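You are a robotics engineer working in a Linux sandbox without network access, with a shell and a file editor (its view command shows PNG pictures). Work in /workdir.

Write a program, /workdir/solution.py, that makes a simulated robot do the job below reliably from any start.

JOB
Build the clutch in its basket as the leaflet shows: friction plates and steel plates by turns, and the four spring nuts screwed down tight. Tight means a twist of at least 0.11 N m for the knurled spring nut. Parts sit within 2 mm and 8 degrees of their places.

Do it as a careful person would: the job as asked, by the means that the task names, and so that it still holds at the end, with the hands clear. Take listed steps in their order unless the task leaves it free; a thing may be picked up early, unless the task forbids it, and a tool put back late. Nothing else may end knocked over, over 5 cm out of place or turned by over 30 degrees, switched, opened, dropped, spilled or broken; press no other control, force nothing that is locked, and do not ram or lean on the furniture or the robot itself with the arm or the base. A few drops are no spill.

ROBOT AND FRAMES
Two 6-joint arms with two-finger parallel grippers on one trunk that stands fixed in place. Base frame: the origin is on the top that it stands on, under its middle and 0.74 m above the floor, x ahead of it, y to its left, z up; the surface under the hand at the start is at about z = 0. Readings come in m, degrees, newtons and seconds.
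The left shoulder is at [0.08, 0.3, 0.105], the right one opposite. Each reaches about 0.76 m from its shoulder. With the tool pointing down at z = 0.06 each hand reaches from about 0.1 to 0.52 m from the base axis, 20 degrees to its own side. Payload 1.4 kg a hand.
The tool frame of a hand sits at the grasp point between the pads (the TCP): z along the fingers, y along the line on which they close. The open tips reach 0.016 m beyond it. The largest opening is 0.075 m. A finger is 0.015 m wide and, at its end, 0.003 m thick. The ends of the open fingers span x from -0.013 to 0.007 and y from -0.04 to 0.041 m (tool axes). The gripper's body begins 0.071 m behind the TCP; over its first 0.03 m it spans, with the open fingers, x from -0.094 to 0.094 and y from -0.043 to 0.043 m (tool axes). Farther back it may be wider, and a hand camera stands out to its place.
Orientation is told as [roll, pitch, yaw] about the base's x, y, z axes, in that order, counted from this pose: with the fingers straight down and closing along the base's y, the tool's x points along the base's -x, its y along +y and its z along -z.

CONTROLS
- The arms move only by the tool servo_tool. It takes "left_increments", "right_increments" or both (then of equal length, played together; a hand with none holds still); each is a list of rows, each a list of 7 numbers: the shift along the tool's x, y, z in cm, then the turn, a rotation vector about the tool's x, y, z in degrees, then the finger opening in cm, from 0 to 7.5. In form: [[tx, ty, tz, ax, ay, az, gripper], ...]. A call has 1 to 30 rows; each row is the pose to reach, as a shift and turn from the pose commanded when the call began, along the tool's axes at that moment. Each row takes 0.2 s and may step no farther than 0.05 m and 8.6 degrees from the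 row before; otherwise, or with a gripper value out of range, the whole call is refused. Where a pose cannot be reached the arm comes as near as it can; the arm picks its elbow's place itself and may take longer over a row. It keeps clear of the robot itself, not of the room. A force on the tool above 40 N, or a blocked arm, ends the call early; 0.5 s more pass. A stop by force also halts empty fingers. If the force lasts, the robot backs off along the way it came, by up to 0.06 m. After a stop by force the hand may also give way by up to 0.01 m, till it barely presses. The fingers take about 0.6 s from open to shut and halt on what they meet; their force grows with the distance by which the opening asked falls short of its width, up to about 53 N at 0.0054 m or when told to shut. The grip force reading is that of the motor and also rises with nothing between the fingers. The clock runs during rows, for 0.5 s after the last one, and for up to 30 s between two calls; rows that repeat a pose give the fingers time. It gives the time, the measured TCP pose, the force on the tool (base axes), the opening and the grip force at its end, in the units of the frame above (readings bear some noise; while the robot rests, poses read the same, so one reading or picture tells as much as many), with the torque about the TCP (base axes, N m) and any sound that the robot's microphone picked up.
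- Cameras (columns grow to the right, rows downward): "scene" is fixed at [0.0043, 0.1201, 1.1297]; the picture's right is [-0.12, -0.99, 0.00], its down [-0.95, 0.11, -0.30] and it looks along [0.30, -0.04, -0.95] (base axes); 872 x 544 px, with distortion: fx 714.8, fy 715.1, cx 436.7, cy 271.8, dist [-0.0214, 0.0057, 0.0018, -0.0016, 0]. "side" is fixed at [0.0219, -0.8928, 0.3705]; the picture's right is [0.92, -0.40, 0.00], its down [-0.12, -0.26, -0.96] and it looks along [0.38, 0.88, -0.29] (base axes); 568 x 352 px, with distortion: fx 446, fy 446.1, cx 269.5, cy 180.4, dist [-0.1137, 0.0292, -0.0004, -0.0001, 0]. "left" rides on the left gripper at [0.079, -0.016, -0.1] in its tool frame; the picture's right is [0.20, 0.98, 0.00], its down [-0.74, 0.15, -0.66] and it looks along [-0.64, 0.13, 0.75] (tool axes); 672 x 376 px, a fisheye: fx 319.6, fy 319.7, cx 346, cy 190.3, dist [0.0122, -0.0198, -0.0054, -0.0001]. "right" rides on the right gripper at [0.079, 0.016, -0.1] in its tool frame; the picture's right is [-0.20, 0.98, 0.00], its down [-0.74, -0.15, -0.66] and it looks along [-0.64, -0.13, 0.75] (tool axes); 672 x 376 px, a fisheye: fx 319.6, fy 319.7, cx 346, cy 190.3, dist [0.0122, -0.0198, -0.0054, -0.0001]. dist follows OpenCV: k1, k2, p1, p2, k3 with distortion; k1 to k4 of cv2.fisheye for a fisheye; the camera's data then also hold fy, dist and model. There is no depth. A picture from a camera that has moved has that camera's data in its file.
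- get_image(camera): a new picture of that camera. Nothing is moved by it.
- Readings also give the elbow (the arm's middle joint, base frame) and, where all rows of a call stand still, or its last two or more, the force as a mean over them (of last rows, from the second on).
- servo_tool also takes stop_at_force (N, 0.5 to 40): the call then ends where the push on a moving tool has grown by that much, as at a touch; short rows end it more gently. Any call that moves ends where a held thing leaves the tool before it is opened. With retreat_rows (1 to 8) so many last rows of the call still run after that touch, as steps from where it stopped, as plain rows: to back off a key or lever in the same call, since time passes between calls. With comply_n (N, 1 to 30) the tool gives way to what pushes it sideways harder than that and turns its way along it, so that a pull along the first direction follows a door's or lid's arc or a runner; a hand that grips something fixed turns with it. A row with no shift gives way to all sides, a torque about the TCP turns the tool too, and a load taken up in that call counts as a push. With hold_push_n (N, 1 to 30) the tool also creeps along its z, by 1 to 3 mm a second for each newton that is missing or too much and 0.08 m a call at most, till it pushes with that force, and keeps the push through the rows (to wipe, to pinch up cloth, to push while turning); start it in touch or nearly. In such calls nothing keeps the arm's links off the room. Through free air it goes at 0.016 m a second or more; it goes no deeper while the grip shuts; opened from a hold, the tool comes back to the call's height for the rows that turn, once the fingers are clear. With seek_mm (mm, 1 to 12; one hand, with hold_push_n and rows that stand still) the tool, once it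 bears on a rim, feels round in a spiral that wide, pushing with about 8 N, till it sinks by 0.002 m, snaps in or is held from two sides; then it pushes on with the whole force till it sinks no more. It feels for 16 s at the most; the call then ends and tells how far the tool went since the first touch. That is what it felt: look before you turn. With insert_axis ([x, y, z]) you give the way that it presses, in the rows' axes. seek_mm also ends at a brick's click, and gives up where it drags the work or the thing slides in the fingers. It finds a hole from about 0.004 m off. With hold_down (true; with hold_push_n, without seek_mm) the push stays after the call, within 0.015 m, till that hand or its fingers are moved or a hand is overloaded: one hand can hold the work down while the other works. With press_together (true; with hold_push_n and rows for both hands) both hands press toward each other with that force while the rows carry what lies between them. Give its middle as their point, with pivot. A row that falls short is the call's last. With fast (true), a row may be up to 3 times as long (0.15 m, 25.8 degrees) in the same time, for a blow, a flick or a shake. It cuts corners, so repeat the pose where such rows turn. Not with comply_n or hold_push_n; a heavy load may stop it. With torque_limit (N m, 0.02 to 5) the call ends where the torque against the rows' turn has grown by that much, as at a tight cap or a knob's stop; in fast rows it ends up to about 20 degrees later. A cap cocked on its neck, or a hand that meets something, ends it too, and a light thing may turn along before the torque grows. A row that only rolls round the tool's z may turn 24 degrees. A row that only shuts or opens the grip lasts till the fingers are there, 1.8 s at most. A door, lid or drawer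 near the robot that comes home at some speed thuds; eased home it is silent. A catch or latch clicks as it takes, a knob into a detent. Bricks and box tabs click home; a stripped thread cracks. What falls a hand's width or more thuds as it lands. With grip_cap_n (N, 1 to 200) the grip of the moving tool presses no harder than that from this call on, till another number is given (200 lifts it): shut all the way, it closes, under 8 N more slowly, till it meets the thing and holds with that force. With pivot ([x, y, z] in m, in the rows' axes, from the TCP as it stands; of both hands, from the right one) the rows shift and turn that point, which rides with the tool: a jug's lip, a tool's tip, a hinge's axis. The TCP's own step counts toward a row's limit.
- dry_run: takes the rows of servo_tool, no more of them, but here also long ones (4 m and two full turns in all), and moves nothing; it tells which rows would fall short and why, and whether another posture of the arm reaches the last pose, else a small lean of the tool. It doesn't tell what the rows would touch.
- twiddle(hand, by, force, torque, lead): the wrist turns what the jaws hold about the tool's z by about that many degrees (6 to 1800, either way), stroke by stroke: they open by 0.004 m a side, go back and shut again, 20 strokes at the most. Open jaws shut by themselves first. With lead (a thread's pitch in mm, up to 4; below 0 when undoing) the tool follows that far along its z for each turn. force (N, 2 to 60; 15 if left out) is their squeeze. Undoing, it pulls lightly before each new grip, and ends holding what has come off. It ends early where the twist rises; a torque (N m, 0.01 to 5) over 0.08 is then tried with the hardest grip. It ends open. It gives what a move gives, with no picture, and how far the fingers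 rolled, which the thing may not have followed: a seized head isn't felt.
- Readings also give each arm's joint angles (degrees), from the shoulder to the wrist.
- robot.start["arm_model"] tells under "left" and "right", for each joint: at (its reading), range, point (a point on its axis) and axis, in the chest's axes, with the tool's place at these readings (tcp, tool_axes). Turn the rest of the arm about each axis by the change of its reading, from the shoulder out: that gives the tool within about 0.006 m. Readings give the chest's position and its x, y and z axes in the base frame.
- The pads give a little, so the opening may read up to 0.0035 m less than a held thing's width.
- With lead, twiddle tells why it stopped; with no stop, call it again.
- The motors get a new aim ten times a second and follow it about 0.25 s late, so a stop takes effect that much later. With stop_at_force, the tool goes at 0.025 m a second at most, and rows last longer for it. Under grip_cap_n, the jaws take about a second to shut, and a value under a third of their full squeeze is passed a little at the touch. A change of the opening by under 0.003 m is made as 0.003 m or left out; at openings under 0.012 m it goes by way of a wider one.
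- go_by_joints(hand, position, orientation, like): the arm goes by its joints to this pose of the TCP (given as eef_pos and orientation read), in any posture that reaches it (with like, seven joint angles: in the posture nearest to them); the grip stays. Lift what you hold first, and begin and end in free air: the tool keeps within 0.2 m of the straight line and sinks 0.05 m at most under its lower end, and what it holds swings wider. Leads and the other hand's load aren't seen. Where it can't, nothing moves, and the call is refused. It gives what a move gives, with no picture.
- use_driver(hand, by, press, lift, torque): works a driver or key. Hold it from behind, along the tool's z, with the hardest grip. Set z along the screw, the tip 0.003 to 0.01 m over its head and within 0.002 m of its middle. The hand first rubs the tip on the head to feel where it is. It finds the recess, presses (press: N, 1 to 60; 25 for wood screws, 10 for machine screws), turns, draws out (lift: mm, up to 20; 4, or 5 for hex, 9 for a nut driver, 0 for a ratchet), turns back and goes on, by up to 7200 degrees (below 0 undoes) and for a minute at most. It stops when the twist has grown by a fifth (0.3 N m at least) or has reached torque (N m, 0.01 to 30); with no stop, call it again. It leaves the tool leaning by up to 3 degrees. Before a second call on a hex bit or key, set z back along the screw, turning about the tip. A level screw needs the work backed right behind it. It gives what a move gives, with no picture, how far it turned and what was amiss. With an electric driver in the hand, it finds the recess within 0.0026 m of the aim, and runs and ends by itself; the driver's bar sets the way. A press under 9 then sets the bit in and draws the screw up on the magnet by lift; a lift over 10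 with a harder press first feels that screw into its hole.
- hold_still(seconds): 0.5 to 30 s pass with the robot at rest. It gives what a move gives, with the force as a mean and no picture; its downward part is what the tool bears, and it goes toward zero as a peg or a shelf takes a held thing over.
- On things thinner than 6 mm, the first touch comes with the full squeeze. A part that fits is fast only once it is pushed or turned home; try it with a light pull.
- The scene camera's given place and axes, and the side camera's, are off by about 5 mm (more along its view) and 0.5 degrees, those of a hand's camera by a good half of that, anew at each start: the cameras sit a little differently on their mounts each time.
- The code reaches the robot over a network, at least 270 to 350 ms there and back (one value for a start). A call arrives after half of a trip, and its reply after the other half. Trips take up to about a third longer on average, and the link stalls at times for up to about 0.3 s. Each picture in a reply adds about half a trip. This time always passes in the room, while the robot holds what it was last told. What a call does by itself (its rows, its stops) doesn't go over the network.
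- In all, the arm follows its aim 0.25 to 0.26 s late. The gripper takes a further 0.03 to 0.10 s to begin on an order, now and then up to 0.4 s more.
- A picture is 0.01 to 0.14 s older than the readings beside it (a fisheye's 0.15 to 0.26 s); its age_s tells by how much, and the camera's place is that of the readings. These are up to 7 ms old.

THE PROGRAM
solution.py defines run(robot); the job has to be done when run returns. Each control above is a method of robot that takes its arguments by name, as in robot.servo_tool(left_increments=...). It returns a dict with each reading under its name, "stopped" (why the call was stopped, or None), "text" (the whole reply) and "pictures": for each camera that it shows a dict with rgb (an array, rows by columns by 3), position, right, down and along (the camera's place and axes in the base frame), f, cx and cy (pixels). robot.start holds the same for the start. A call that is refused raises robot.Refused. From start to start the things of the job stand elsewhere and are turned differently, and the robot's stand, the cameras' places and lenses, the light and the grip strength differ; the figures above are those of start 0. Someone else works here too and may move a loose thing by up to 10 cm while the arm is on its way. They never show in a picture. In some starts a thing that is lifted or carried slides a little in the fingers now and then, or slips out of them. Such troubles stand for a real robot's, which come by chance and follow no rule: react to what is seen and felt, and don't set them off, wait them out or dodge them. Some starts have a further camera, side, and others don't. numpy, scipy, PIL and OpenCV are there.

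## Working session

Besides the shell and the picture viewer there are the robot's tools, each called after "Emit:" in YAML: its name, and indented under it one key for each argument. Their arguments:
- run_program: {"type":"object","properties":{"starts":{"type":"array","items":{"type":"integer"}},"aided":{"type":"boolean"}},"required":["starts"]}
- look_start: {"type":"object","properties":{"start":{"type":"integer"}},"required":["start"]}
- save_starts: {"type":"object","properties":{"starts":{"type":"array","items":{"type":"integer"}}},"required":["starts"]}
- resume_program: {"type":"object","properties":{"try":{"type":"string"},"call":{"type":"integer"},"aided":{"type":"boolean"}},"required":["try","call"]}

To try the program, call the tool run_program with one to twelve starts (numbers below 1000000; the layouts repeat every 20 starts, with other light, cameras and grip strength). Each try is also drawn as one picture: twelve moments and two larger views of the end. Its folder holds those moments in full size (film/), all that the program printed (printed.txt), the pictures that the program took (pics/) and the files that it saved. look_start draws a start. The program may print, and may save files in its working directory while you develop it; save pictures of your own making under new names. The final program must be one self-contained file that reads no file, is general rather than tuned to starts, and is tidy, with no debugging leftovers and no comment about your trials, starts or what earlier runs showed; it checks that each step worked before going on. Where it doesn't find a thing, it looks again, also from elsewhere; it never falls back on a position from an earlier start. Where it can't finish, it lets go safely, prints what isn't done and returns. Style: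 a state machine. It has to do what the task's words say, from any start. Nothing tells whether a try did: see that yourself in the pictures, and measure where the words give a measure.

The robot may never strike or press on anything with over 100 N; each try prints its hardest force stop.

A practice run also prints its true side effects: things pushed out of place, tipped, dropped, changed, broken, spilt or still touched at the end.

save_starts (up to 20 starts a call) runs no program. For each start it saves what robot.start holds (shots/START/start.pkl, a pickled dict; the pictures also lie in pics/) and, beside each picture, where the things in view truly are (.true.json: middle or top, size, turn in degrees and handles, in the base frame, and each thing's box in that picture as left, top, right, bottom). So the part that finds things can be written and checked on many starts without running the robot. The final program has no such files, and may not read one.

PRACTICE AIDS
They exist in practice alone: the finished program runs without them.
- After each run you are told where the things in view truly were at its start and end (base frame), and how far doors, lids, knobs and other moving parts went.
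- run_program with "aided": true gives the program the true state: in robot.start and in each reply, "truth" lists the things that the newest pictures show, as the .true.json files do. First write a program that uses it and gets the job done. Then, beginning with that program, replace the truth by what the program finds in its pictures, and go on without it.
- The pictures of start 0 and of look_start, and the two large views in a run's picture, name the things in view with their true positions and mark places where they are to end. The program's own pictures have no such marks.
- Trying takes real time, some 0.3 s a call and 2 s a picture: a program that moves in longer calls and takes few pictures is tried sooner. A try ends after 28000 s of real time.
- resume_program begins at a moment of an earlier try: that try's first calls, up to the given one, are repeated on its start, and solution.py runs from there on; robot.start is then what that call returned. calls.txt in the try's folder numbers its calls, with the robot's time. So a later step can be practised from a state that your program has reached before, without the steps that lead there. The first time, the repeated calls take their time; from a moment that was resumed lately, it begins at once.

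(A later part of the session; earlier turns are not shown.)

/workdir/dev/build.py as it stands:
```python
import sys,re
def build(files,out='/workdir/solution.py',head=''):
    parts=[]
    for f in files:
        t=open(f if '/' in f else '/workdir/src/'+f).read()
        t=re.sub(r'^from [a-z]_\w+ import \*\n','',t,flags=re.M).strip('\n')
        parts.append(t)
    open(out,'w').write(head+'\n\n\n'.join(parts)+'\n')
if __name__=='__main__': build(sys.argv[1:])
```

```bash
cd /workdir; ls; ls src tmp | head -120; wc -l src/*; cat src/head.txt
```

```text
dev
pics
runs
shots
solution.py
src
start0
tmp
src:
a_geom.py
b_shape.py
c_view.py
d_hand.py
d_kin.py
e_arm.py
f_calib.py
g_world.py
h_scene.py
head.txt
i_close.py
i_learn.py
j_plan.py
k_clutch.py
k_hand.py
l_job.py

tmp:
a.png
acc.py
all.txt
b.png
bore.py
c1.py
cases_038.pkl
cases_039.pkl
cases_040.pkl
cfg.py
col.pkl
col.py
d1.py
d2.py
d3.py
d4.py
dbg.py
dbg2.py
dif.py
drops.py
e.py
e0.py
e1.py
e2.py
e3.py
e4.py
e5.py
e6.py
e7.py
e8.py
e9.py
ed.py
ends.py
fal.py
g1.py
g2.py
g3.py
g4.py
g5.py
g6.py
g7.py
kin.py
l.txt
layouts.pkl
lib9.py
lint.py
m0.png
m1.png
m1.py
m2.png
m3.png
m4.png
mont.py
nuts.py
o180.txt
o182.txt
o186.txt
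p.py
p1.py
p2.py
pl.py
sc.py
scenes.pkl
self.py
self2.py
self3.py
slips.py
slipx.py
src_v1
src_v2
src_v3
src_v4
src_v5
src_v6
src_v7
t.py
t2.py
t3.py
t4.py
t5.py
t6.py
t7.py
t8.py
t9.py
truth.pkl
wall.py
x.py
    90 src/a_geom.py
   278 src/b_shape.py
   192 src/c_view.py
    59 src/d_hand.py
    66 src/d_kin.py
   136 src/e_arm.py
    27 src/f_calib.py
   101 src/g_world.py
   194 src/h_scene.py
    13 src/head.txt
   153 src/i_close.py
    90 src/i_learn.py
   168 src/j_plan.py
   104 src/k_clutch.py
   231 src/k_hand.py
   634 src/l_job.py
  2536 total
"""Builds the clutch in its basket, in the leaflet's order: spacer, hub, four friction plates and three steel
plates by turns, pressure plate, bearing, pin, four springs, and four nuts screwed down to a torque.

The scene camera finds the things, and the hands' cameras measure them by fitting models of their edges.
Job is the state machine. After set_out and calibrate, each part goes through

    survey -> choose -> inspect -> plan -> pick -> study_load -> align -> lower -> release -> check

and a nut also through catch_thread, reach_nut and screw. A part that is not found leads to search, one that
lies badly to set_aside or turn_over, one that does not sit right to mend, and any other trouble to recover.
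The job ends in finish, or in give_up when one part has had too many setbacks.
"""
```

```bash
cd /workdir; cat dev/mk.py; cat tmp/lint.py; cat tmp/slipx.py
```

```text
"""mk.py [stop=N] [resume=RUN:call] [exp=file] | final"""
import sys,glob,os,re,pickle,base64; sys.path.insert(0,'/workdir/dev')
from build import build
files=sorted(os.path.basename(f) for f in glob.glob('/workdir/src/?_*.py'))
o=dict(a.split('=') for a in sys.argv[1:] if '=' in a)
head=open('/workdir/src/head.txt').read() if os.path.exists('/workdir/src/head.txt') else ''
if 'final' in sys.argv: build(files,head=head); sys.exit()
src=''.join(open('/workdir/src/'+f).read() for f in files if f>='l')
names=sorted(set(re.findall(r'(?:return|else|state =|state=|or) self\.(\w+)\b(?![(.\[])',src))&set(re.findall(r'def (\w+)\(self\):',src))-set(re.findall(r'@property\n\s+def (\w+)',src)))
res=None
if 'resume' in o:
    run,call=o['resume'].split(':'); S=pickle.load(open(glob.glob(f'/workdir/runs/{run}*/trace.pkl')[0],'rb'))['states']
    s=next(s for s in S if s[0]==int(call) and s[1]==o.get('state',s[1])); res=(s[0],o.get('goto',s[1]),base64.b64encode(s[3]).decode()); print('resume at',s[:3])
open('/workdir/tmp/cfg.py','w').write(f"STOP_AT={o.get('stop',99)}\nSTATE_NAMES={names}\nRESUME={res!r}\n"+(open(o['exp']).read() if 'exp' in o else ''))
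build(files+['/workdir/tmp/cfg.py','/workdir/dev/trace.py']); print(names)
import ast,re,collections,io,tokenize
src=open('/workdir/solution.py').read(); t=ast.parse(src)
loads=collections.Counter(); attr_load=collections.Counter(); attr_store=set()
for n in ast.walk(t):
    if isinstance(n,ast.Name) and isinstance(n.ctx,ast.Load): loads[n.id]+=1
    if isinstance(n,ast.Attribute):
        (attr_load.update([n.attr]) if isinstance(n.ctx,ast.Load) else attr_store.add(n.attr))
for n in t.body:
    names=[n.name] if isinstance(n,(ast.FunctionDef,ast.ClassDef)) else [x.id for tg in getattr(n,'targets',[]) for x in ast.walk(tg) if isinstance(x,ast.Name)]
    for x in names:
        if not loads[x] and x!='run': print('unused top',x)
    if isinstance(n,ast.ClassDef):
        for m in n.body:
            if isinstance(m,ast.FunctionDef) and not attr_load[m.name] and not m.name.startswith('__'): print('unused method',n.name,m.name)
print('attrs never read',attr_store-set(attr_load))
for f in ast.walk(t):
    if isinstance(f,ast.FunctionDef):
        st={x.id for x in ast.walk(f) if isinstance(x,ast.Name) and isinstance(x.ctx,ast.Store)}|{a.arg for a in f.args.args}
        ld={x.id for x in ast.walk(f) if isinstance(x,ast.Name) and isinstance(x.ctx,ast.Load)}
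        u=st-ld-{'_','self'}
        if u: print('unused local',f.name,u)
import builtins
defined={x.id for x in ast.walk(t) if isinstance(x,ast.Name) and isinstance(x.ctx,ast.Store)}|{n.name for n in ast.walk(t) if isinstance(n,(ast.FunctionDef,ast.ClassDef))}|{a.arg for n in ast.walk(t) if isinstance(n,ast.arguments) for a in n.args+n.kwonlyargs+[x for x in (n.vararg,n.kwarg) if x]}|{(a.asname or a.name).split('.')[0] for n in ast.walk(t) if isinstance(n,(ast.Import,ast.ImportFrom)) for a in n.names}|{n.name for n in ast.walk(t) if isinstance(n,ast.ExceptHandler)}
print('undefined',set(loads)-defined-set(dir(builtins)))
print('imports',[ (n.lineno,ast.unparse(n)) for n in ast.walk(t) if isinstance(n,(ast.Import,ast.ImportFrom))])
print('lines',src.count('\n'),'long',[(i+1,len(l)) for i,l in enumerate(src.split('\n')) if len(l)>130])
print([l for l in src.split('\n') if re.search(r'print\(|open\(|truth|\btri(al|es)\b|start \d|debug|TODO',l)])
import random
SLIPPED=set(); RNG=[]
_travel0=Hand.travel
def _sliptravel(self,goal):
    if not RNG: RNG.append(random.Random(int(self.robot.start['pictures']['scene']['rgb'].sum())))
    step=STATES[-1][2] if STATES else 0
    if self.load and NOW['state']=='align' and step not in SLIPPED:
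        SLIPPED.add(step)
        if RNG[0].random()<(0.2 if self.load.kind is HUB else 0.4):
            path=self.route(goal,215); k=RNG[0].randint(len(path)*2//5,len(path)-1)
            if path[0,2,3]>self.pose()[2,3]+8: self.straight(path[0],pace=.7,rest=0)
            self.go(path[:k+1],pace=.7)
            say('  INJECT',self.load.kind.name,k,len(path),(self.pose()@self.held)[:3,3])
            self.set_grip(self.width+10,4); self.set_grip(0,4)
            raise Trouble('injected')
    _travel0(self,goal)
Hand.travel=_sliptravel
```

```bash
cd /workdir; cp -r src tmp/src_v8; cat src/l_job.py
```

```text
from k_hand import *


# ---------------------------------------------------------------- the job

TIGHT = 0.15, 0.18  # N m: the twist that ends a nut's run, and the twist that confirms it
CLUTCH_TOP = 118.0
PATIENCE = 16  # setbacks with one part before giving up
LOOKOUTS = np.array([[x, side * y, 10.0] for side in (1, -1)  # a search of the bench looks at these
                     for x, y in ((150, 120), (240, 400), (400, 160), (440, 400), (560, 130))])


class Job:
    """Each state is a method that returns the next one."""

    def __init__(self, robot):
        self.robot, self.things = robot, []
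        self.hands = [Hand(robot, side, self.things) for side in ("left", "right")]
        self.things.append(stands(self.hands))
        self.grips, self.correction = all_grips(), np.eye(4)
        self.clutch, self.hand, self.calibrated = None, self.hands[0], False
        self.begin_step()

    def begin_step(self):
        self.part = self.move = None
        self.banned, self.snags, self.blanks = [], [], []  # grasps tried, places of trouble, places found empty
        self.lookouts, self.rivals = [], []  # places left to search, other poses that the part may have
        self.setbacks, self.retries, self.turned, self.tight = 0, 0, 0.0, False

    def run(self, state):
        while state and self.setbacks <= PATIENCE:
            state = self.attempt(state)
        if state:
            self.attempt(self.give_up)

    def attempt(self, state):
        try:
            return state()
        except Exception as trouble:
            print(f"{state.__name__}: {trouble}")
            self.setbacks += 1
            return self.recover

    @property
    def step(self):
        return self.clutch.step

    @property
    def built(self):
        return [self.clutch.basket] + self.clutch.parts

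    def seat(self):
        return self.clutch.seat(self.step)

    def of_kind(self, *kinds):
        return [thing for thing in self.things if thing.kind in kinds]

    def loose(self, *kinds):
        return [thing for thing in self.of_kind(*kinds) if thing not in self.built]

    def around_part(self):
        return [thing for thing in self.things if thing is not self.part]

    def use(self, hand):
        if hand is not self.hand:
            self.hand.park()
            self.hand = hand

    def look(self, target, unlike=(), farther=0):
        """A picture of a point from the hand at work, or else from the other one."""
        for hand in sorted(self.hands, key=lambda hand: hand is not self.hand):
            self.use(hand)
            hand.grip = OPEN
            view = hand.look(target, unlike, farther=farther)
            if view:
                return view
        raise Trouble(f"neither hand can look at {target.round()}")

    def fixtures(self):
        """What cannot be mistaken for a loose small part, as its place is known."""
        return self.built + self.loose(LEAFLET, *LARGE)

    def screens(self):
        """The shapes that may hide some of the part."""
        return hiders(thing for thing in self.fixtures() if thing is not self.part and norm(thing.at - self.part.at) < 150)

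    def over_clutch(self, point):
        off = point - self.clutch.basket.at
        return norm(off[:2]) < 100 and off[2] > 30

    # ------------------------------------------------------------ finding things

    def overview(self):
        for hand in self.hands:
            hand.park()
        view = View(self.robot.get_image(camera="scene")["pictures"]["scene"])
        view.pose = view.pose @ self.correction
        return Scene(view, self.hands)

    def change_bays(self):
        """The arms are to wait elsewhere, so that they hide other parts of the bench."""
        for hand in self.hands:
            hand.bays.reverse()
            hand.parked = False

    def lay_out(self, scene):
        """Finds everything afresh in the scene camera's picture."""
        leaflet = scene.leaflet()
        if leaflet:
            scene.strike_thing(leaflet)
        baskets = scene.large(BASKET, 1)
        if not leaflet or not baskets:
            raise Trouble("the leaflet or the basket is not to be seen")
        self.clutch = Clutch(baskets[0])
        self.things[1:] = [leaflet] + baskets
        self.find_loose(scene, LARGE + SMALL)

    def find_loose(self, scene, kinds):
        """Brings the loose parts of these kinds up to date; those that have not stirred keep what is known of them."""
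        for thing in self.of_kind(BASKET, LEAFLET, *LARGE, *SMALL):
            if thing in self.built or thing.kind not in kinds and thing.kind not in SMALL:
                scene.strike_thing(thing)
        for kind in sorted(kinds, key=lambda kind: kind in SMALL and 1 + (kind is not self.step.kind)):
            known = self.loose(kind)
            self.things[:] = [thing for thing in self.things if thing not in known]
            count = kind.count - len(self.of_kind(kind))
            blanks, limit = (self.blanks, 10) if kind is self.step.kind else ([], 7)
            found = scene.large(kind, count) if kind in LARGE else scene.small(kind, count, self.clutch.basket.at, blanks, limit)
            for thing in found:
                self.things.append(next((old for old in known if old.close and norm((old.seen - thing.seen)[:2]) < 3), thing))
        for side, kind in ((1, FRICTION), (-1, STEEL)):
            if self.loose(kind) and not self.of_kind(TRAYS[side]):
                pose = scene.tray(side, self.loose(kind))
                self.things += [Thing(TRAYS[side], pose), Thing(FITTINGS[side], pose)]

    def set_out(self):
        """Clears the scene camera's view and finds the things."""
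        for hand in self.hands:
            if hand.command is None:
                hand.rejoin()
                hand.straight(shifted(hand.pose(), 50 * Z), rest=0)
        self.scene = self.overview()
        self.lay_out(self.scene)
        return self.calibrate

    def calibrate(self):
        """Each hand looks at the large parts in several postures, to learn where it truly is."""
        calibration = Calibration(self.hands)
        marks = self.of_kind(BASKET, HUB, *PLATES)
        for hand in self.hands:
            near = sorted(self.loose(PRESSURE, *PLATES), key=lambda thing: norm(thing.at - hand.chain.base))[:4]
            targets = [thing.at for thing in near] + [thing.at + 33 * Z for thing in self.of_kind(BASKET) * 4 + self.loose(HUB)]
            wishes = [(0, -70), (12, 70), (0, 0), (25, -35), (0, -70), (25, 0), (0, 70), (0, 0), (25, 0)]
            views = []
            for target, (lean, roll), hand.grip in zip(targets, wishes, [75, 40, 15, 55] + [75] * 5):
                views.append(hand.look(target, wish=(lean, roll * hand.sign), farther=20))
            hand.park()
            views = [view for view in views if view]
            calibration.fit_mount(hand, views[:6])
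            for view in views:
                calibration.study(view, marks)
            if len(calibration.sightings[hand]) < 7:
                raise Trouble(f"the {hand.side} hand's camera made out too little")
        calibration.solve()
        places = [calibration.place(thing) for thing in calibration.places]
        self.correction = self.correction @ self.scene.realigned([thing.seen for thing in calibration.places],
                                                                 [T[:3, 3] for T in places])
        basket = calibration.place(self.clutch.basket)
        self.scene = self.overview()
        self.lay_out(self.scene)
        self.clutch.basket.pose = basket
        for hand in self.hands:
            hand.margin = 14.0
        self.calibrated = True
        return self.choose

    def survey(self):
        """Finds the loose parts anew, and keeps the scene as it was before this step's first move."""
        scene, self.part = self.overview(), None
        self.find_loose(scene, LARGE + SMALL)
        self.scene = self.scene if self.move else scene
        return self.choose

    def track(self):
        """Finds a part that has left the fingers, by what is new in the scene camera's picture."""
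        part, self.part.close = self.part, False
        things = [thing for thing in self.around_part()[1:] if thing.close or thing.kind not in SMALL]
        poses = self.overview().fallen(part.kind, self.scene, part.at * [1, 1, 0.3], things)
        if not poses:
            return self.survey
        part.pose, *self.rivals = poses
        self.use(min(self.hands, key=lambda hand: self.reach_cost(part.at, hand)))
        return self.inspect

    def reach_cost(self, point, hand):
        distance = norm((point - hand.chain.base)[:2])
        return max(distance - 280, 2.5 * (230 - distance), 0)

    def choose(self):
        """Picks the handiest loose part of the kind that is due."""
        def effort(part, hand):
            snags = sum(norm(at - part.at) < 20 for at in self.snags)
            return self.reach_cost(part.at, hand) + 200 * snags + 40 * max(part.doubt - 4, 0)

        pairs = [(part, hand) for part in self.loose(self.step.kind) for hand in self.hands]
        if not pairs:
            return self.search if self.lookouts else self.begin_search
        self.part, hand = min(pairs, key=lambda pair: effort(*pair))
        self.use(hand)
        return self.inspect

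    def begin_search(self):
        """Lists the places to look over for a part that the scene camera does not show, the likeliest first."""
        middle = self.clutch.basket.at
        inside = carry(self.clutch.basket.pose, np.r_[[70 * Z], np.c_[around(80, 45, 4), np.full(4, 20)]])
        spots = list(LOOKOUTS) + list(inside) * (self.step.kind in SMALL)
        self.lookouts = sorted(spots, key=lambda spot: norm((spot - self.snags[0])[:2]) if self.snags else -norm(spot - middle))
        self.setbacks += 2
        self.change_bays()
        return self.survey

    def search(self):
        """A hand's camera looks over one more place: the clutch from close by, the bench from high up."""
        kind, spot = self.step.kind, self.lookouts.pop(0)
        self.use(min(self.hands, key=lambda hand: self.reach_cost(spot, hand) + 80 * (hand is not self.hand)))
        if spot[2] > 15:
            views = [self.look(spot)]
            found = measure_small(kind, spot, views + [self.look(spot, views)], self.fixtures(), 65)
            self.things += [Thing(kind, found.pose)] * bool(found.score > 0.3)
        else:
            self.find_loose(Scene(self.look(spot, farther=120), self.hands), [kind])
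        if not self.lookouts:
            self.blanks = []
        return self.choose

    def inspect(self):
        """Measures the part from close by, with its small neighbours."""
        part, kind = self.part, self.part.kind
        views, found = [], Fit(part.pose)
        while len(views) < (3 if kind in LARGE else 4) and found.score < GOOD:
            if kind in LARGE:
                views.append(self.look(part.at + kind.hull[:, 2].mean() * Z, views, 15))
                rises = (-4, 4) if len(views) == 1 else (-16, -6, 4, 14)
                tilts = (0, 8, 16, 26) if len(views) > 1 else (0, 8, 16) if kind is PRESSURE else (0,)
                turns = np.arange(0, kind.period / DEG, 5 if len(tilts) == 1 else 10)
                guesses = [T for pose in [part.pose] + self.rivals for T in varied(pose, rises, turns, tilts)]
                found = measure_large(kind, guesses, views[-1], 4 + 8 * len(views), self.screens())
                found.score *= has_colour(kind, found.pose, views[-1], self.screens())
            else:
                views.append(self.look(part.at, views))
                found = measure_small(kind, part.at, views, self.fixtures())
        self.rivals = []
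        if found.score < 0.3:
            print(f"inspect: no {kind.name} at {part.at.round()}")
            self.blanks.append(part.at)
            self.snags.append(part.at)
            self.things.remove(part)
            self.part, self.setbacks = None, self.setbacks + 0.4
            return self.choose if self.lookouts and self.loose(kind) else self.survey
        self.note(part, found)
        self.lookouts = []
        for twin in self.loose(kind):
            if twin is not part and norm(twin.at - part.at) < 8:
                self.things.remove(twin)
        for thing in self.loose(*SMALL) if kind in SMALL else []:
            if thing is not part and norm(thing.at - part.at) < 60:
                found = measure_small(thing.kind, thing.at, views, self.fixtures(), 8)
                if norm(found.pose[:3, 3] - part.at) > 10:
                    self.note(thing, found)
        return self.plan

    def note(self, thing, found):
        if found.score >= 0.3:
            pose = found.pose
            if thing.kind in SMALL:
                turned_over = thing.kind is not PIN and pose[:3, 2] @ thing.pose[:3, 2] < 0  # both ends look alike
                pose = resting(thing.kind, pose @ FLIP if turned_over else pose, self.of_kind(*TRAYS.values()))
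            thing.pose, thing.close = pose, True

    # ------------------------------------------------------------ fetching a part

    def free_spot(self):
        """A bare place on the bench that both hands reach."""
        spots = np.array([[x, y, 6.0] for x in range(135, 211, 15) for y in range(-150, 151, 15)])
        room = gaps(self.around_part(), spots[:, None], 60)[1:].min(0, initial=60)
        return spots[np.argmax(room - 0.05 * np.abs(spots[:, 1]) + 0.05 * spots[:, 0])] * [1, 1, 0]

    def best_move(self):
        """The move that takes the part to its place, or else to where a better grasp can be had."""
        part, step, kind = self.part, self.step, self.part.kind
        things, turns = self.around_part(), turns_of(kind)
        goals = (self.seat() @ level(z=step.drops)[:, None] @ turns).reshape(-1, 4, 4)
        costs = np.repeat((step.drops - step.drops.min()) * step.drop_cost, len(turns))
        move = plan_move(self.hands, part, self.grips[kind], things, goals, costs, self.seat()[2, 3] + step.entry + 14,
                         60 if kind is PIN else 42, self.banned, 45 * DEG * (kind is NUT))
        leeway, detour = {SPRING: 24, PIN: 0}.get(kind, 36), 2 + 2 * self.setbacks
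        standing, lying = np.arange(-leeway, leeway + 1, 12), np.add.outer([-90, 90], np.arange(-20, 21, 10)).ravel()
        self.final = np.isfinite(move.cost) if kind is HUB else kind in LARGE or move.cost <= detour + 1
        for tips in () if self.final else (standing,) if kind is HUB else (standing, lying, standing + 180):
            spot, across = (part.seen * [1, 1, 0], -45 * DEG) if kind is HUB else (self.free_spot(), 0)
            poses = frame(about(Y, tips * DEG) @ about(Z, across))
            poses = shifted(poses, Z * (0.5 - carry(poses, kind.hull)[..., 2].min(1, keepdims=True)))
            goals = (level(*spot) @ HEADINGS @ poses[:, None]).reshape(-1, 4, 4)
            costs = np.repeat((wrap(tips, 90) / max(leeway, 24)) ** 2, len(HEADINGS)) + detour
< truncated lines 305-343 >
...eeze(move.width):
            raise Trouble(f"the fingers missed the {kind.name}")
        hand.take(part, move.pick)
        if kind in SMALL:
            hand.held[1, 3] = inv(move.grip)[1, 3]
        self.grasped, self.retries, part.handled = hand.held, 0, True
        away = part.at - self.clutch.basket.at
        if away[2] < 20 and norm(away) < GEAR + kind.radius + 4:  # its rim may be under the basket's gear
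            hand.straight(shifted(hand.pose(), 11 * unit(away * [1, 1, 0]) + 2 * Z), pace=0.1, free=False)
        self.lifted = hand.above(hand.pose())[1]
        hand.straight(self.lifted, pace=0.25)
        return self.study_load

    def mind_load(self):
        if not self.hand.holds(self.move.width):
            raise Trouble(f"the {self.part.kind.name} slipped out")

    def measure_load(self, view):
        """Finds how the part sits in the fingers; it may have slid or swung between them."""
        hand, kind = self.hand, self.part.kind
        tool, pinch = hand.pose(), frame(p=(TIP - 4) * Z)
        if kind in LARGE:
            held, slides, radius, spread = hand.held, [0], 6, LOOSE / 2
        else:
            held, slides, radius, spread = self.grasped, np.arange(-6, 6.1, 1.5), 0, [1, 0.5, 0.6, 0.02, 0.05, 0.001]
        rolls, yaws = ((-5, 0, 5), (-5, -2.5, 0, 2.5, 5)) if kind in PLATES else ((0,), (0,))
        swings = np.array([[roll, pitch, yaw] for roll in rolls for pitch in range(-20, 21, 5) for yaw in yaws]) * DEG
        slid, swung = tool @ frame(p=np.outer(slides, X)), pinch @ frame(rotation(swings)) @ inv(pinch)
        found = measure_large(kind, slid @ held, view, radius, (), spread)
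        other = measure_large(kind, (slid[:, None] @ swung @ held).reshape(-1, 4, 4), view, radius, (), spread)
        found = other if other.score > found.score + 0.05 else found
        if found.score < 0.25:
            raise Trouble(f"the {kind.name} is not to be made out in the fingers")
        hand.held = inv(tool) @ found.pose

    def study_load(self):
        """Sees how a small part sits in the fingers while there is plain wood behind it."""
        self.mind_load()
        if self.part.kind in SMALL:
            self.measure_load(self.hand.snap())
            self.grasped = self.hand.held
        return self.align if self.final else self.set_aside

    def put_down(self, pose):
        hand, part = self.hand, self.part
        hand.travel(hand.eased(shifted(pose @ inv(hand.held), 25 * Z)))
        hand.arrive(pose @ inv(hand.held))
        hand.let_go(min(OPEN, self.move.width + 2 * self.move.gap))
        if part.kind in SMALL:
            part.pose, part.close = shifted(part.pose, Z * max(10 - part.at[2], -5)), False

    def set_aside(self):
        """Puts the part down on a bare place, to take it anew."""
        self.put_down(self.move.goal)
        self.banned = []
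        self.setbacks += 1
        return self.inspect

    # ------------------------------------------------------------ putting a part in

    def lowest_drop(self, turn):
        """The least height over its seat at which the fingers have room to let the part go."""
        heights = (inv(self.seat()) @ self.move.goal)[2, 3] + np.arange(0, 9, 0.5)
        tools = self.seat() @ level(z=heights) @ turn @ inv(self.hand.held)
        fingers = carry(tools, hand_points(self.move.width + 4)[0])
        return heights[gaps(self.built, fingers, 2.0 if self.part.kind in PLATES else 0.5).min(0).argmax()]

    def align(self):
        """Brings the part just over its place, by pictures that show both."""
        hand, step, kind = self.hand, self.step, self.part.kind
        turn = level(yaw=yaw_of(inv(self.seat()) @ self.move.goal))
        hand.travel(self.seat() @ level(z=step.entry + 16) @ turn @ inv(hand.held))
        for attempt in range(6):
            self.mind_load()
            view = hand.snap()
            if kind in LARGE or attempt < 3 and kind is not PIN:  # the dark pin is lost against the bearing
                self.measure_load(view)
            self.target = self.clutch.register(view, [(kind.shape, hand.pose() @ hand.held)]) @ self.seat() @ turn
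            self.drop = self.lowest_drop(turn)
            over = max(step.entry + 4, self.drop)
            foot = carry(hand.held, Z[None] * kind.hull[:, 2].min())[0]
            miss = to_twist(inv(self.target @ level(z=over)) @ hand.pose() @ hand.held)
            aside = carry(inv(self.target) @ hand.pose(), foot[None])[0, :2]
            worst = max(norm(aside) / step.tolerance, abs(miss[2]) / 2.5, norm(miss[3:5]) / (2.5 * DEG),
                        abs(miss[5]) / DEG * (kind in LARGE))
            if attempt and worst < 0.8 + 0.2 * attempt:
                return self.lower
            hand.settle(self.target @ level(z=over) @ inv(hand.held), foot, 0.7 * step.tolerance)
        raise Trouble(f"the {kind.name} could not be lined up")

    def lower(self):
        """Lowers the part into its place and lets go."""
        hand, step, kind = self.hand, self.step, self.part.kind
        if self.drop < step.entry - 3.5:
            engaged = max(step.entry - 7, self.drop - 2.5)
            if not hand.sink(self.target @ level(z=engaged) @ inv(hand.held), step.entry - 2 - engaged):
                raise Trouble(f"the {kind.name} does not go in")
        if kind is NUT:
            return self.catch_thread
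        goal = self.target @ level(z=self.drop) @ inv(hand.held)
        if hand.pose()[2, 3] > goal[2, 3] + 1 and not hand.sink(goal, 4):
            if self.drop + hand.pose()[2, 3] - goal[2, 3] > step.entry - min(step.entry / 2, 12):
                raise Trouble(f"the {kind.name} does not go in")
            hand.straight(hand.pose(), free=False)
        self.mind_load()
        return self.release

    def release(self):
        self.hand.let_go(self.move.width + 4, CLUTCH_TOP)
        self.part.pose, self.part.close = self.seat() @ level(z=THREAD * (self.part.kind is NUT)), True
        return self.reach_nut if self.part.kind is NUT else self.check

    def sight_nut(self, slack=1.2):
        """The seat of the nut in the hand's frame, and the nut's height over it."""
        seat, found = self.clutch.find_due(self.hand.snap())
        height = (inv(seat) @ found.pose)[2, 3]
        if found.score < 0.25 or height > THREAD + slack:
            raise Trouble("the nut is not on its stud")
        return seat, height

    def catch_thread(self):
        """Presses the nut on its stud and gives it a first turn, so that it stays when let go."""
        hand, grip = self.hand, inv(self.hand.held)
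        centre = self.target @ level(z=THREAD)
        hand.straight(shifted(centre @ grip, -3 * Z), pace=0.07, free=False)
        self.sight_nut(3)
        room = stroke_room(hand, centre, grip, self.around_part(), 120)[0][0]
        hand.twist(centre @ level(yaw=-np.arange(max(room, 1) + 1) * 5 * DEG), grip, TIGHT[0])
        self.turned = 0.0
        return self.release

    def reach_nut(self):
        """Sets the open fingers round the nut where they can turn it farthest."""
        hand = self.hand
        self.stroke = plan_stroke(hand, self.seat() @ level(z=2), self.around_part())
        if len(self.stroke[1]) < 4:
            raise Trouble("the nut cannot be turned")
        hand.grip, self.stops = NUT_OPENING, 0
        hand.travel(hand.eased(self.seat() @ level(z=THREAD + 20) @ self.stroke[0]))
        return self.screw

    def screw(self):
        """One stroke. The nut also draws the hub round, until the studs are on the base's diagonals."""
        hand, (grip, angles) = self.hand, self.stroke
        seat, height = self.sight_nut()
        if self.turned > 10 * 360 * DEG or height < 0.5 and self.turned < 2.5 * 360 * DEG:
            self.part.pose = self.seat() @ level(z=height)
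            return self.turn_over
        if self.stops > 2:
            self.setbacks += 3
            raise Trouble("the nut does not come down tight")
        hand.arrive(seat @ level(z=height) @ grip, 2.2)
        if not hand.squeeze(2 * NUT.radius):
            raise Trouble("the fingers missed the nut")
        astray = self.clutch.twist * (abs(self.clutch.twist) > 2.5 * DEG and height < THREAD - 1)
        swing = level(yaw=np.linspace(0, -np.clip(2 * astray, -9 * DEG, 9 * DEG), len(angles)))
        seats = seat @ inv(self.step.seat) @ swing @ self.step.seat @ level(z=height)
        reached, stopped = hand.twist(seats @ level(yaw=angles), grip, TIGHT[self.stops > 0])
        self.turned, self.stops = self.turned - angles[reached], self.stops + 1 if stopped else 0
        if self.stops >= 2 and height < 1.5:
            self.tight = True
            hand.let_go(NUT_OPENING, CLUTCH_TOP)
            return self.check
        hand.set_grip(NUT_OPENING, 5)
        hand.go(seats[reached] @ level(yaw=angles[reached::-1]) @ grip)
        return self.screw

    def check(self):
        """Looks whether the part sits in its place."""
        kind, views, sightings = self.part.kind, [], []
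        for least in (0.5, 0.45, 0.4) if kind in LARGE else (0.3,) * 3:
            views.append(self.look(self.seat()[:3, 3], views))
            seat, found = self.clutch.find_due(views[-1])
            miss = to_twist(inv(seat) @ found.pose)
            least = max([least - 0.02 * self.setbacks, 0.3] + [other.score - 0.1 for other in sightings if kind in LARGE])
            if found.score > least and norm(miss[:2]) < 2 and norm(miss[3:5]) < 2.5 * DEG:
                if self.tight if kind is NUT else abs(miss[2]) < 2:
                    self.clutch.add(self.part)
                    self.begin_step()
                    return self.survey if len(self.clutch.parts) < len(STEPS) else self.finish
                if kind is NUT and miss[2] < THREAD + 1.2:
                    self.setbacks += 1
                    self.use(self.move.arm)
                    return self.reach_nut
            sightings.append(Fit(self.seat() @ inv(seat) @ found.pose, found.score))
        if kind in SMALL:
            sightings.append(measure_small(kind, self.seat()[:3, 3], views, self.fixtures(), 60))
        self.astray = max(sightings, key=lambda found: found.score)
        return self.mend

    # ------------------------------------------------------------ troubles and the end

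    def mend(self):
        """A plate that hangs is pressed home; any other part that has gone astray is taken again."""
        self.setbacks += 1
        if self.astray.score < 0.3:
            self.snags.append(self.clutch.basket.at)
            return self.track
        self.part.pose, self.part.close, self.tight = self.astray.pose, True, False
        off = self.part.at - self.seat()[:3, 3]
        return self.press if self.part.kind in PLATES and norm(off[:2]) < 6 and self.setbacks % 4 else self.plan

    def turn_over(self):
        """A nut that slides on its stud without taking the thread is taken off, to go on by its other end."""
        self.hand.let_go(NUT_OPENING, CLUTCH_TOP)
        self.part.pose, self.part.sided = self.part.pose @ FLIP, True
        self.setbacks += 1
        return self.plan

    def press(self):
        """The shut fingers bear on a plate's highest side, draw it toward its place and push it down."""
        plate, kind = self.part, self.part.kind
        spots = level(yaw=np.arange(0, 360, 10) * DEG) @ level(47.8, 0, kind.hull[:, 2].max())
        fingers = [level(yaw=side * np.pi / 2) @ frame(about(Y, lean * DEG) @ DOWN) @ frame(p=-TIP * Z)
                   for side in (1, -1) for lean in (-15, 0, 15)]

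        def tools(pose):
            tips = pose @ spots
            return level(*tips[:, :3, 3].T, yaw_of(tips))[:, None] @ fingers

        heights, poses = (plate.pose @ spots)[:, 2, 3], tools(plate.pose)
        costs = crowding(self.around_part(), shifted(poses, -3 * Z).reshape(-1, 4, 4), (0,), -1, 3).reshape(poses.shape[:2])
        costs = np.array([0.3 * costs + awkwardness(hand, poses, 30) + (heights.max() - heights)[:, None] for hand in self.hands])
        if not np.isfinite(costs.min()):
            return self.plan
        arm, spot, finger = np.unravel_index(costs.argmin(), costs.shape)
        self.use(self.hands[arm])
        hand = self.hand
        hand.grip = 0
        hand.travel(shifted(poses[spot, finger], 25 * Z))
        offset = self.clutch.register(hand.snap(), [(kind.shape, plate.pose)])
        pose, seat = offset @ plate.pose, offset @ self.seat()
        home = seat @ level(yaw=yaw_of(inv(seat) @ pose) - wrap(yaw_of(inv(seat) @ pose), kind.period)) @ spots[spot]
        draw = (1.5 * (home - pose @ spots[spot])[:3, 3] + 2.5 * home[:3, 0]) * [1, 1, 0]
        touch = shifted(tools(pose)[spot, finger], -0.4 * draw)
        hand.arrive(shifted(touch, 4 * Z))
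        hand.go(shifted(touch, [-3 * Z, draw - 4 * Z, draw - 8 * Z]), pace=0.05, free=False)
        hand.circle(shifted(touch, 0.7 * draw - 9 * Z), 2.5)
        hand.let_go(0, CLUTCH_TOP)
        return self.check

    def free_hands(self):
        """Lets go of whatever is not safely held or does not come away, and lifts the hands clear."""
        self.retries += 1
        for hand in self.hands:
            if hand.load and hand.holds(self.move.width) and self.retries < 6 and hand.carried(self.move.pick) > 14:
                if hand.pose()[2, 3] < 35 or self.over_clutch(hand.pose()[:3, 3]):
                    hand.straight(hand.above(hand.pose())[1], pace=0.25)
            elif not hand.parked and hand.command is not None:
                hand.let_go(hand.grip or hand.width + 6, CLUTCH_TOP)
            if not hand.sure:
                hand.rejoin()

    def recover(self):
        """Gets the hands free and takes the step up again."""
        self.free_hands()
        if not self.calibrated:
            self.change_bays()
            return self.set_out
        if self.hand.load:
            if self.retries < 3:
                self.hand.travel(self.lifted)
                return self.study_load
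            self.put_down(self.move.pick)
        if self.part is None:
            return self.survey
        if self.move and self.over_clutch(self.part.at):
            self.part.pose, self.part.close = self.seat(), True
            return self.check
        self.snags.insert(0, self.part.at)
        self.part.close = False
        return self.track if self.part.handled else self.survey

    def give_up(self):
        """Puts back what is held, takes the hands away and tells what is left."""
        done = len(self.clutch.parts) if self.clutch else 0
        print("Not done:", ", ".join(step.kind.name for step in STEPS[done:]))
        self.free_hands()
        if self.hand.load:
            self.put_down(self.move.pick)
        for hand in self.hands:
            hand.park()

    def finish(self):
        for hand in self.hands:
            hand.park()
        print("The clutch is built and its four nuts are tight.")


def run(robot):
    job = Job(robot)
    job.run(job.set_out)
```

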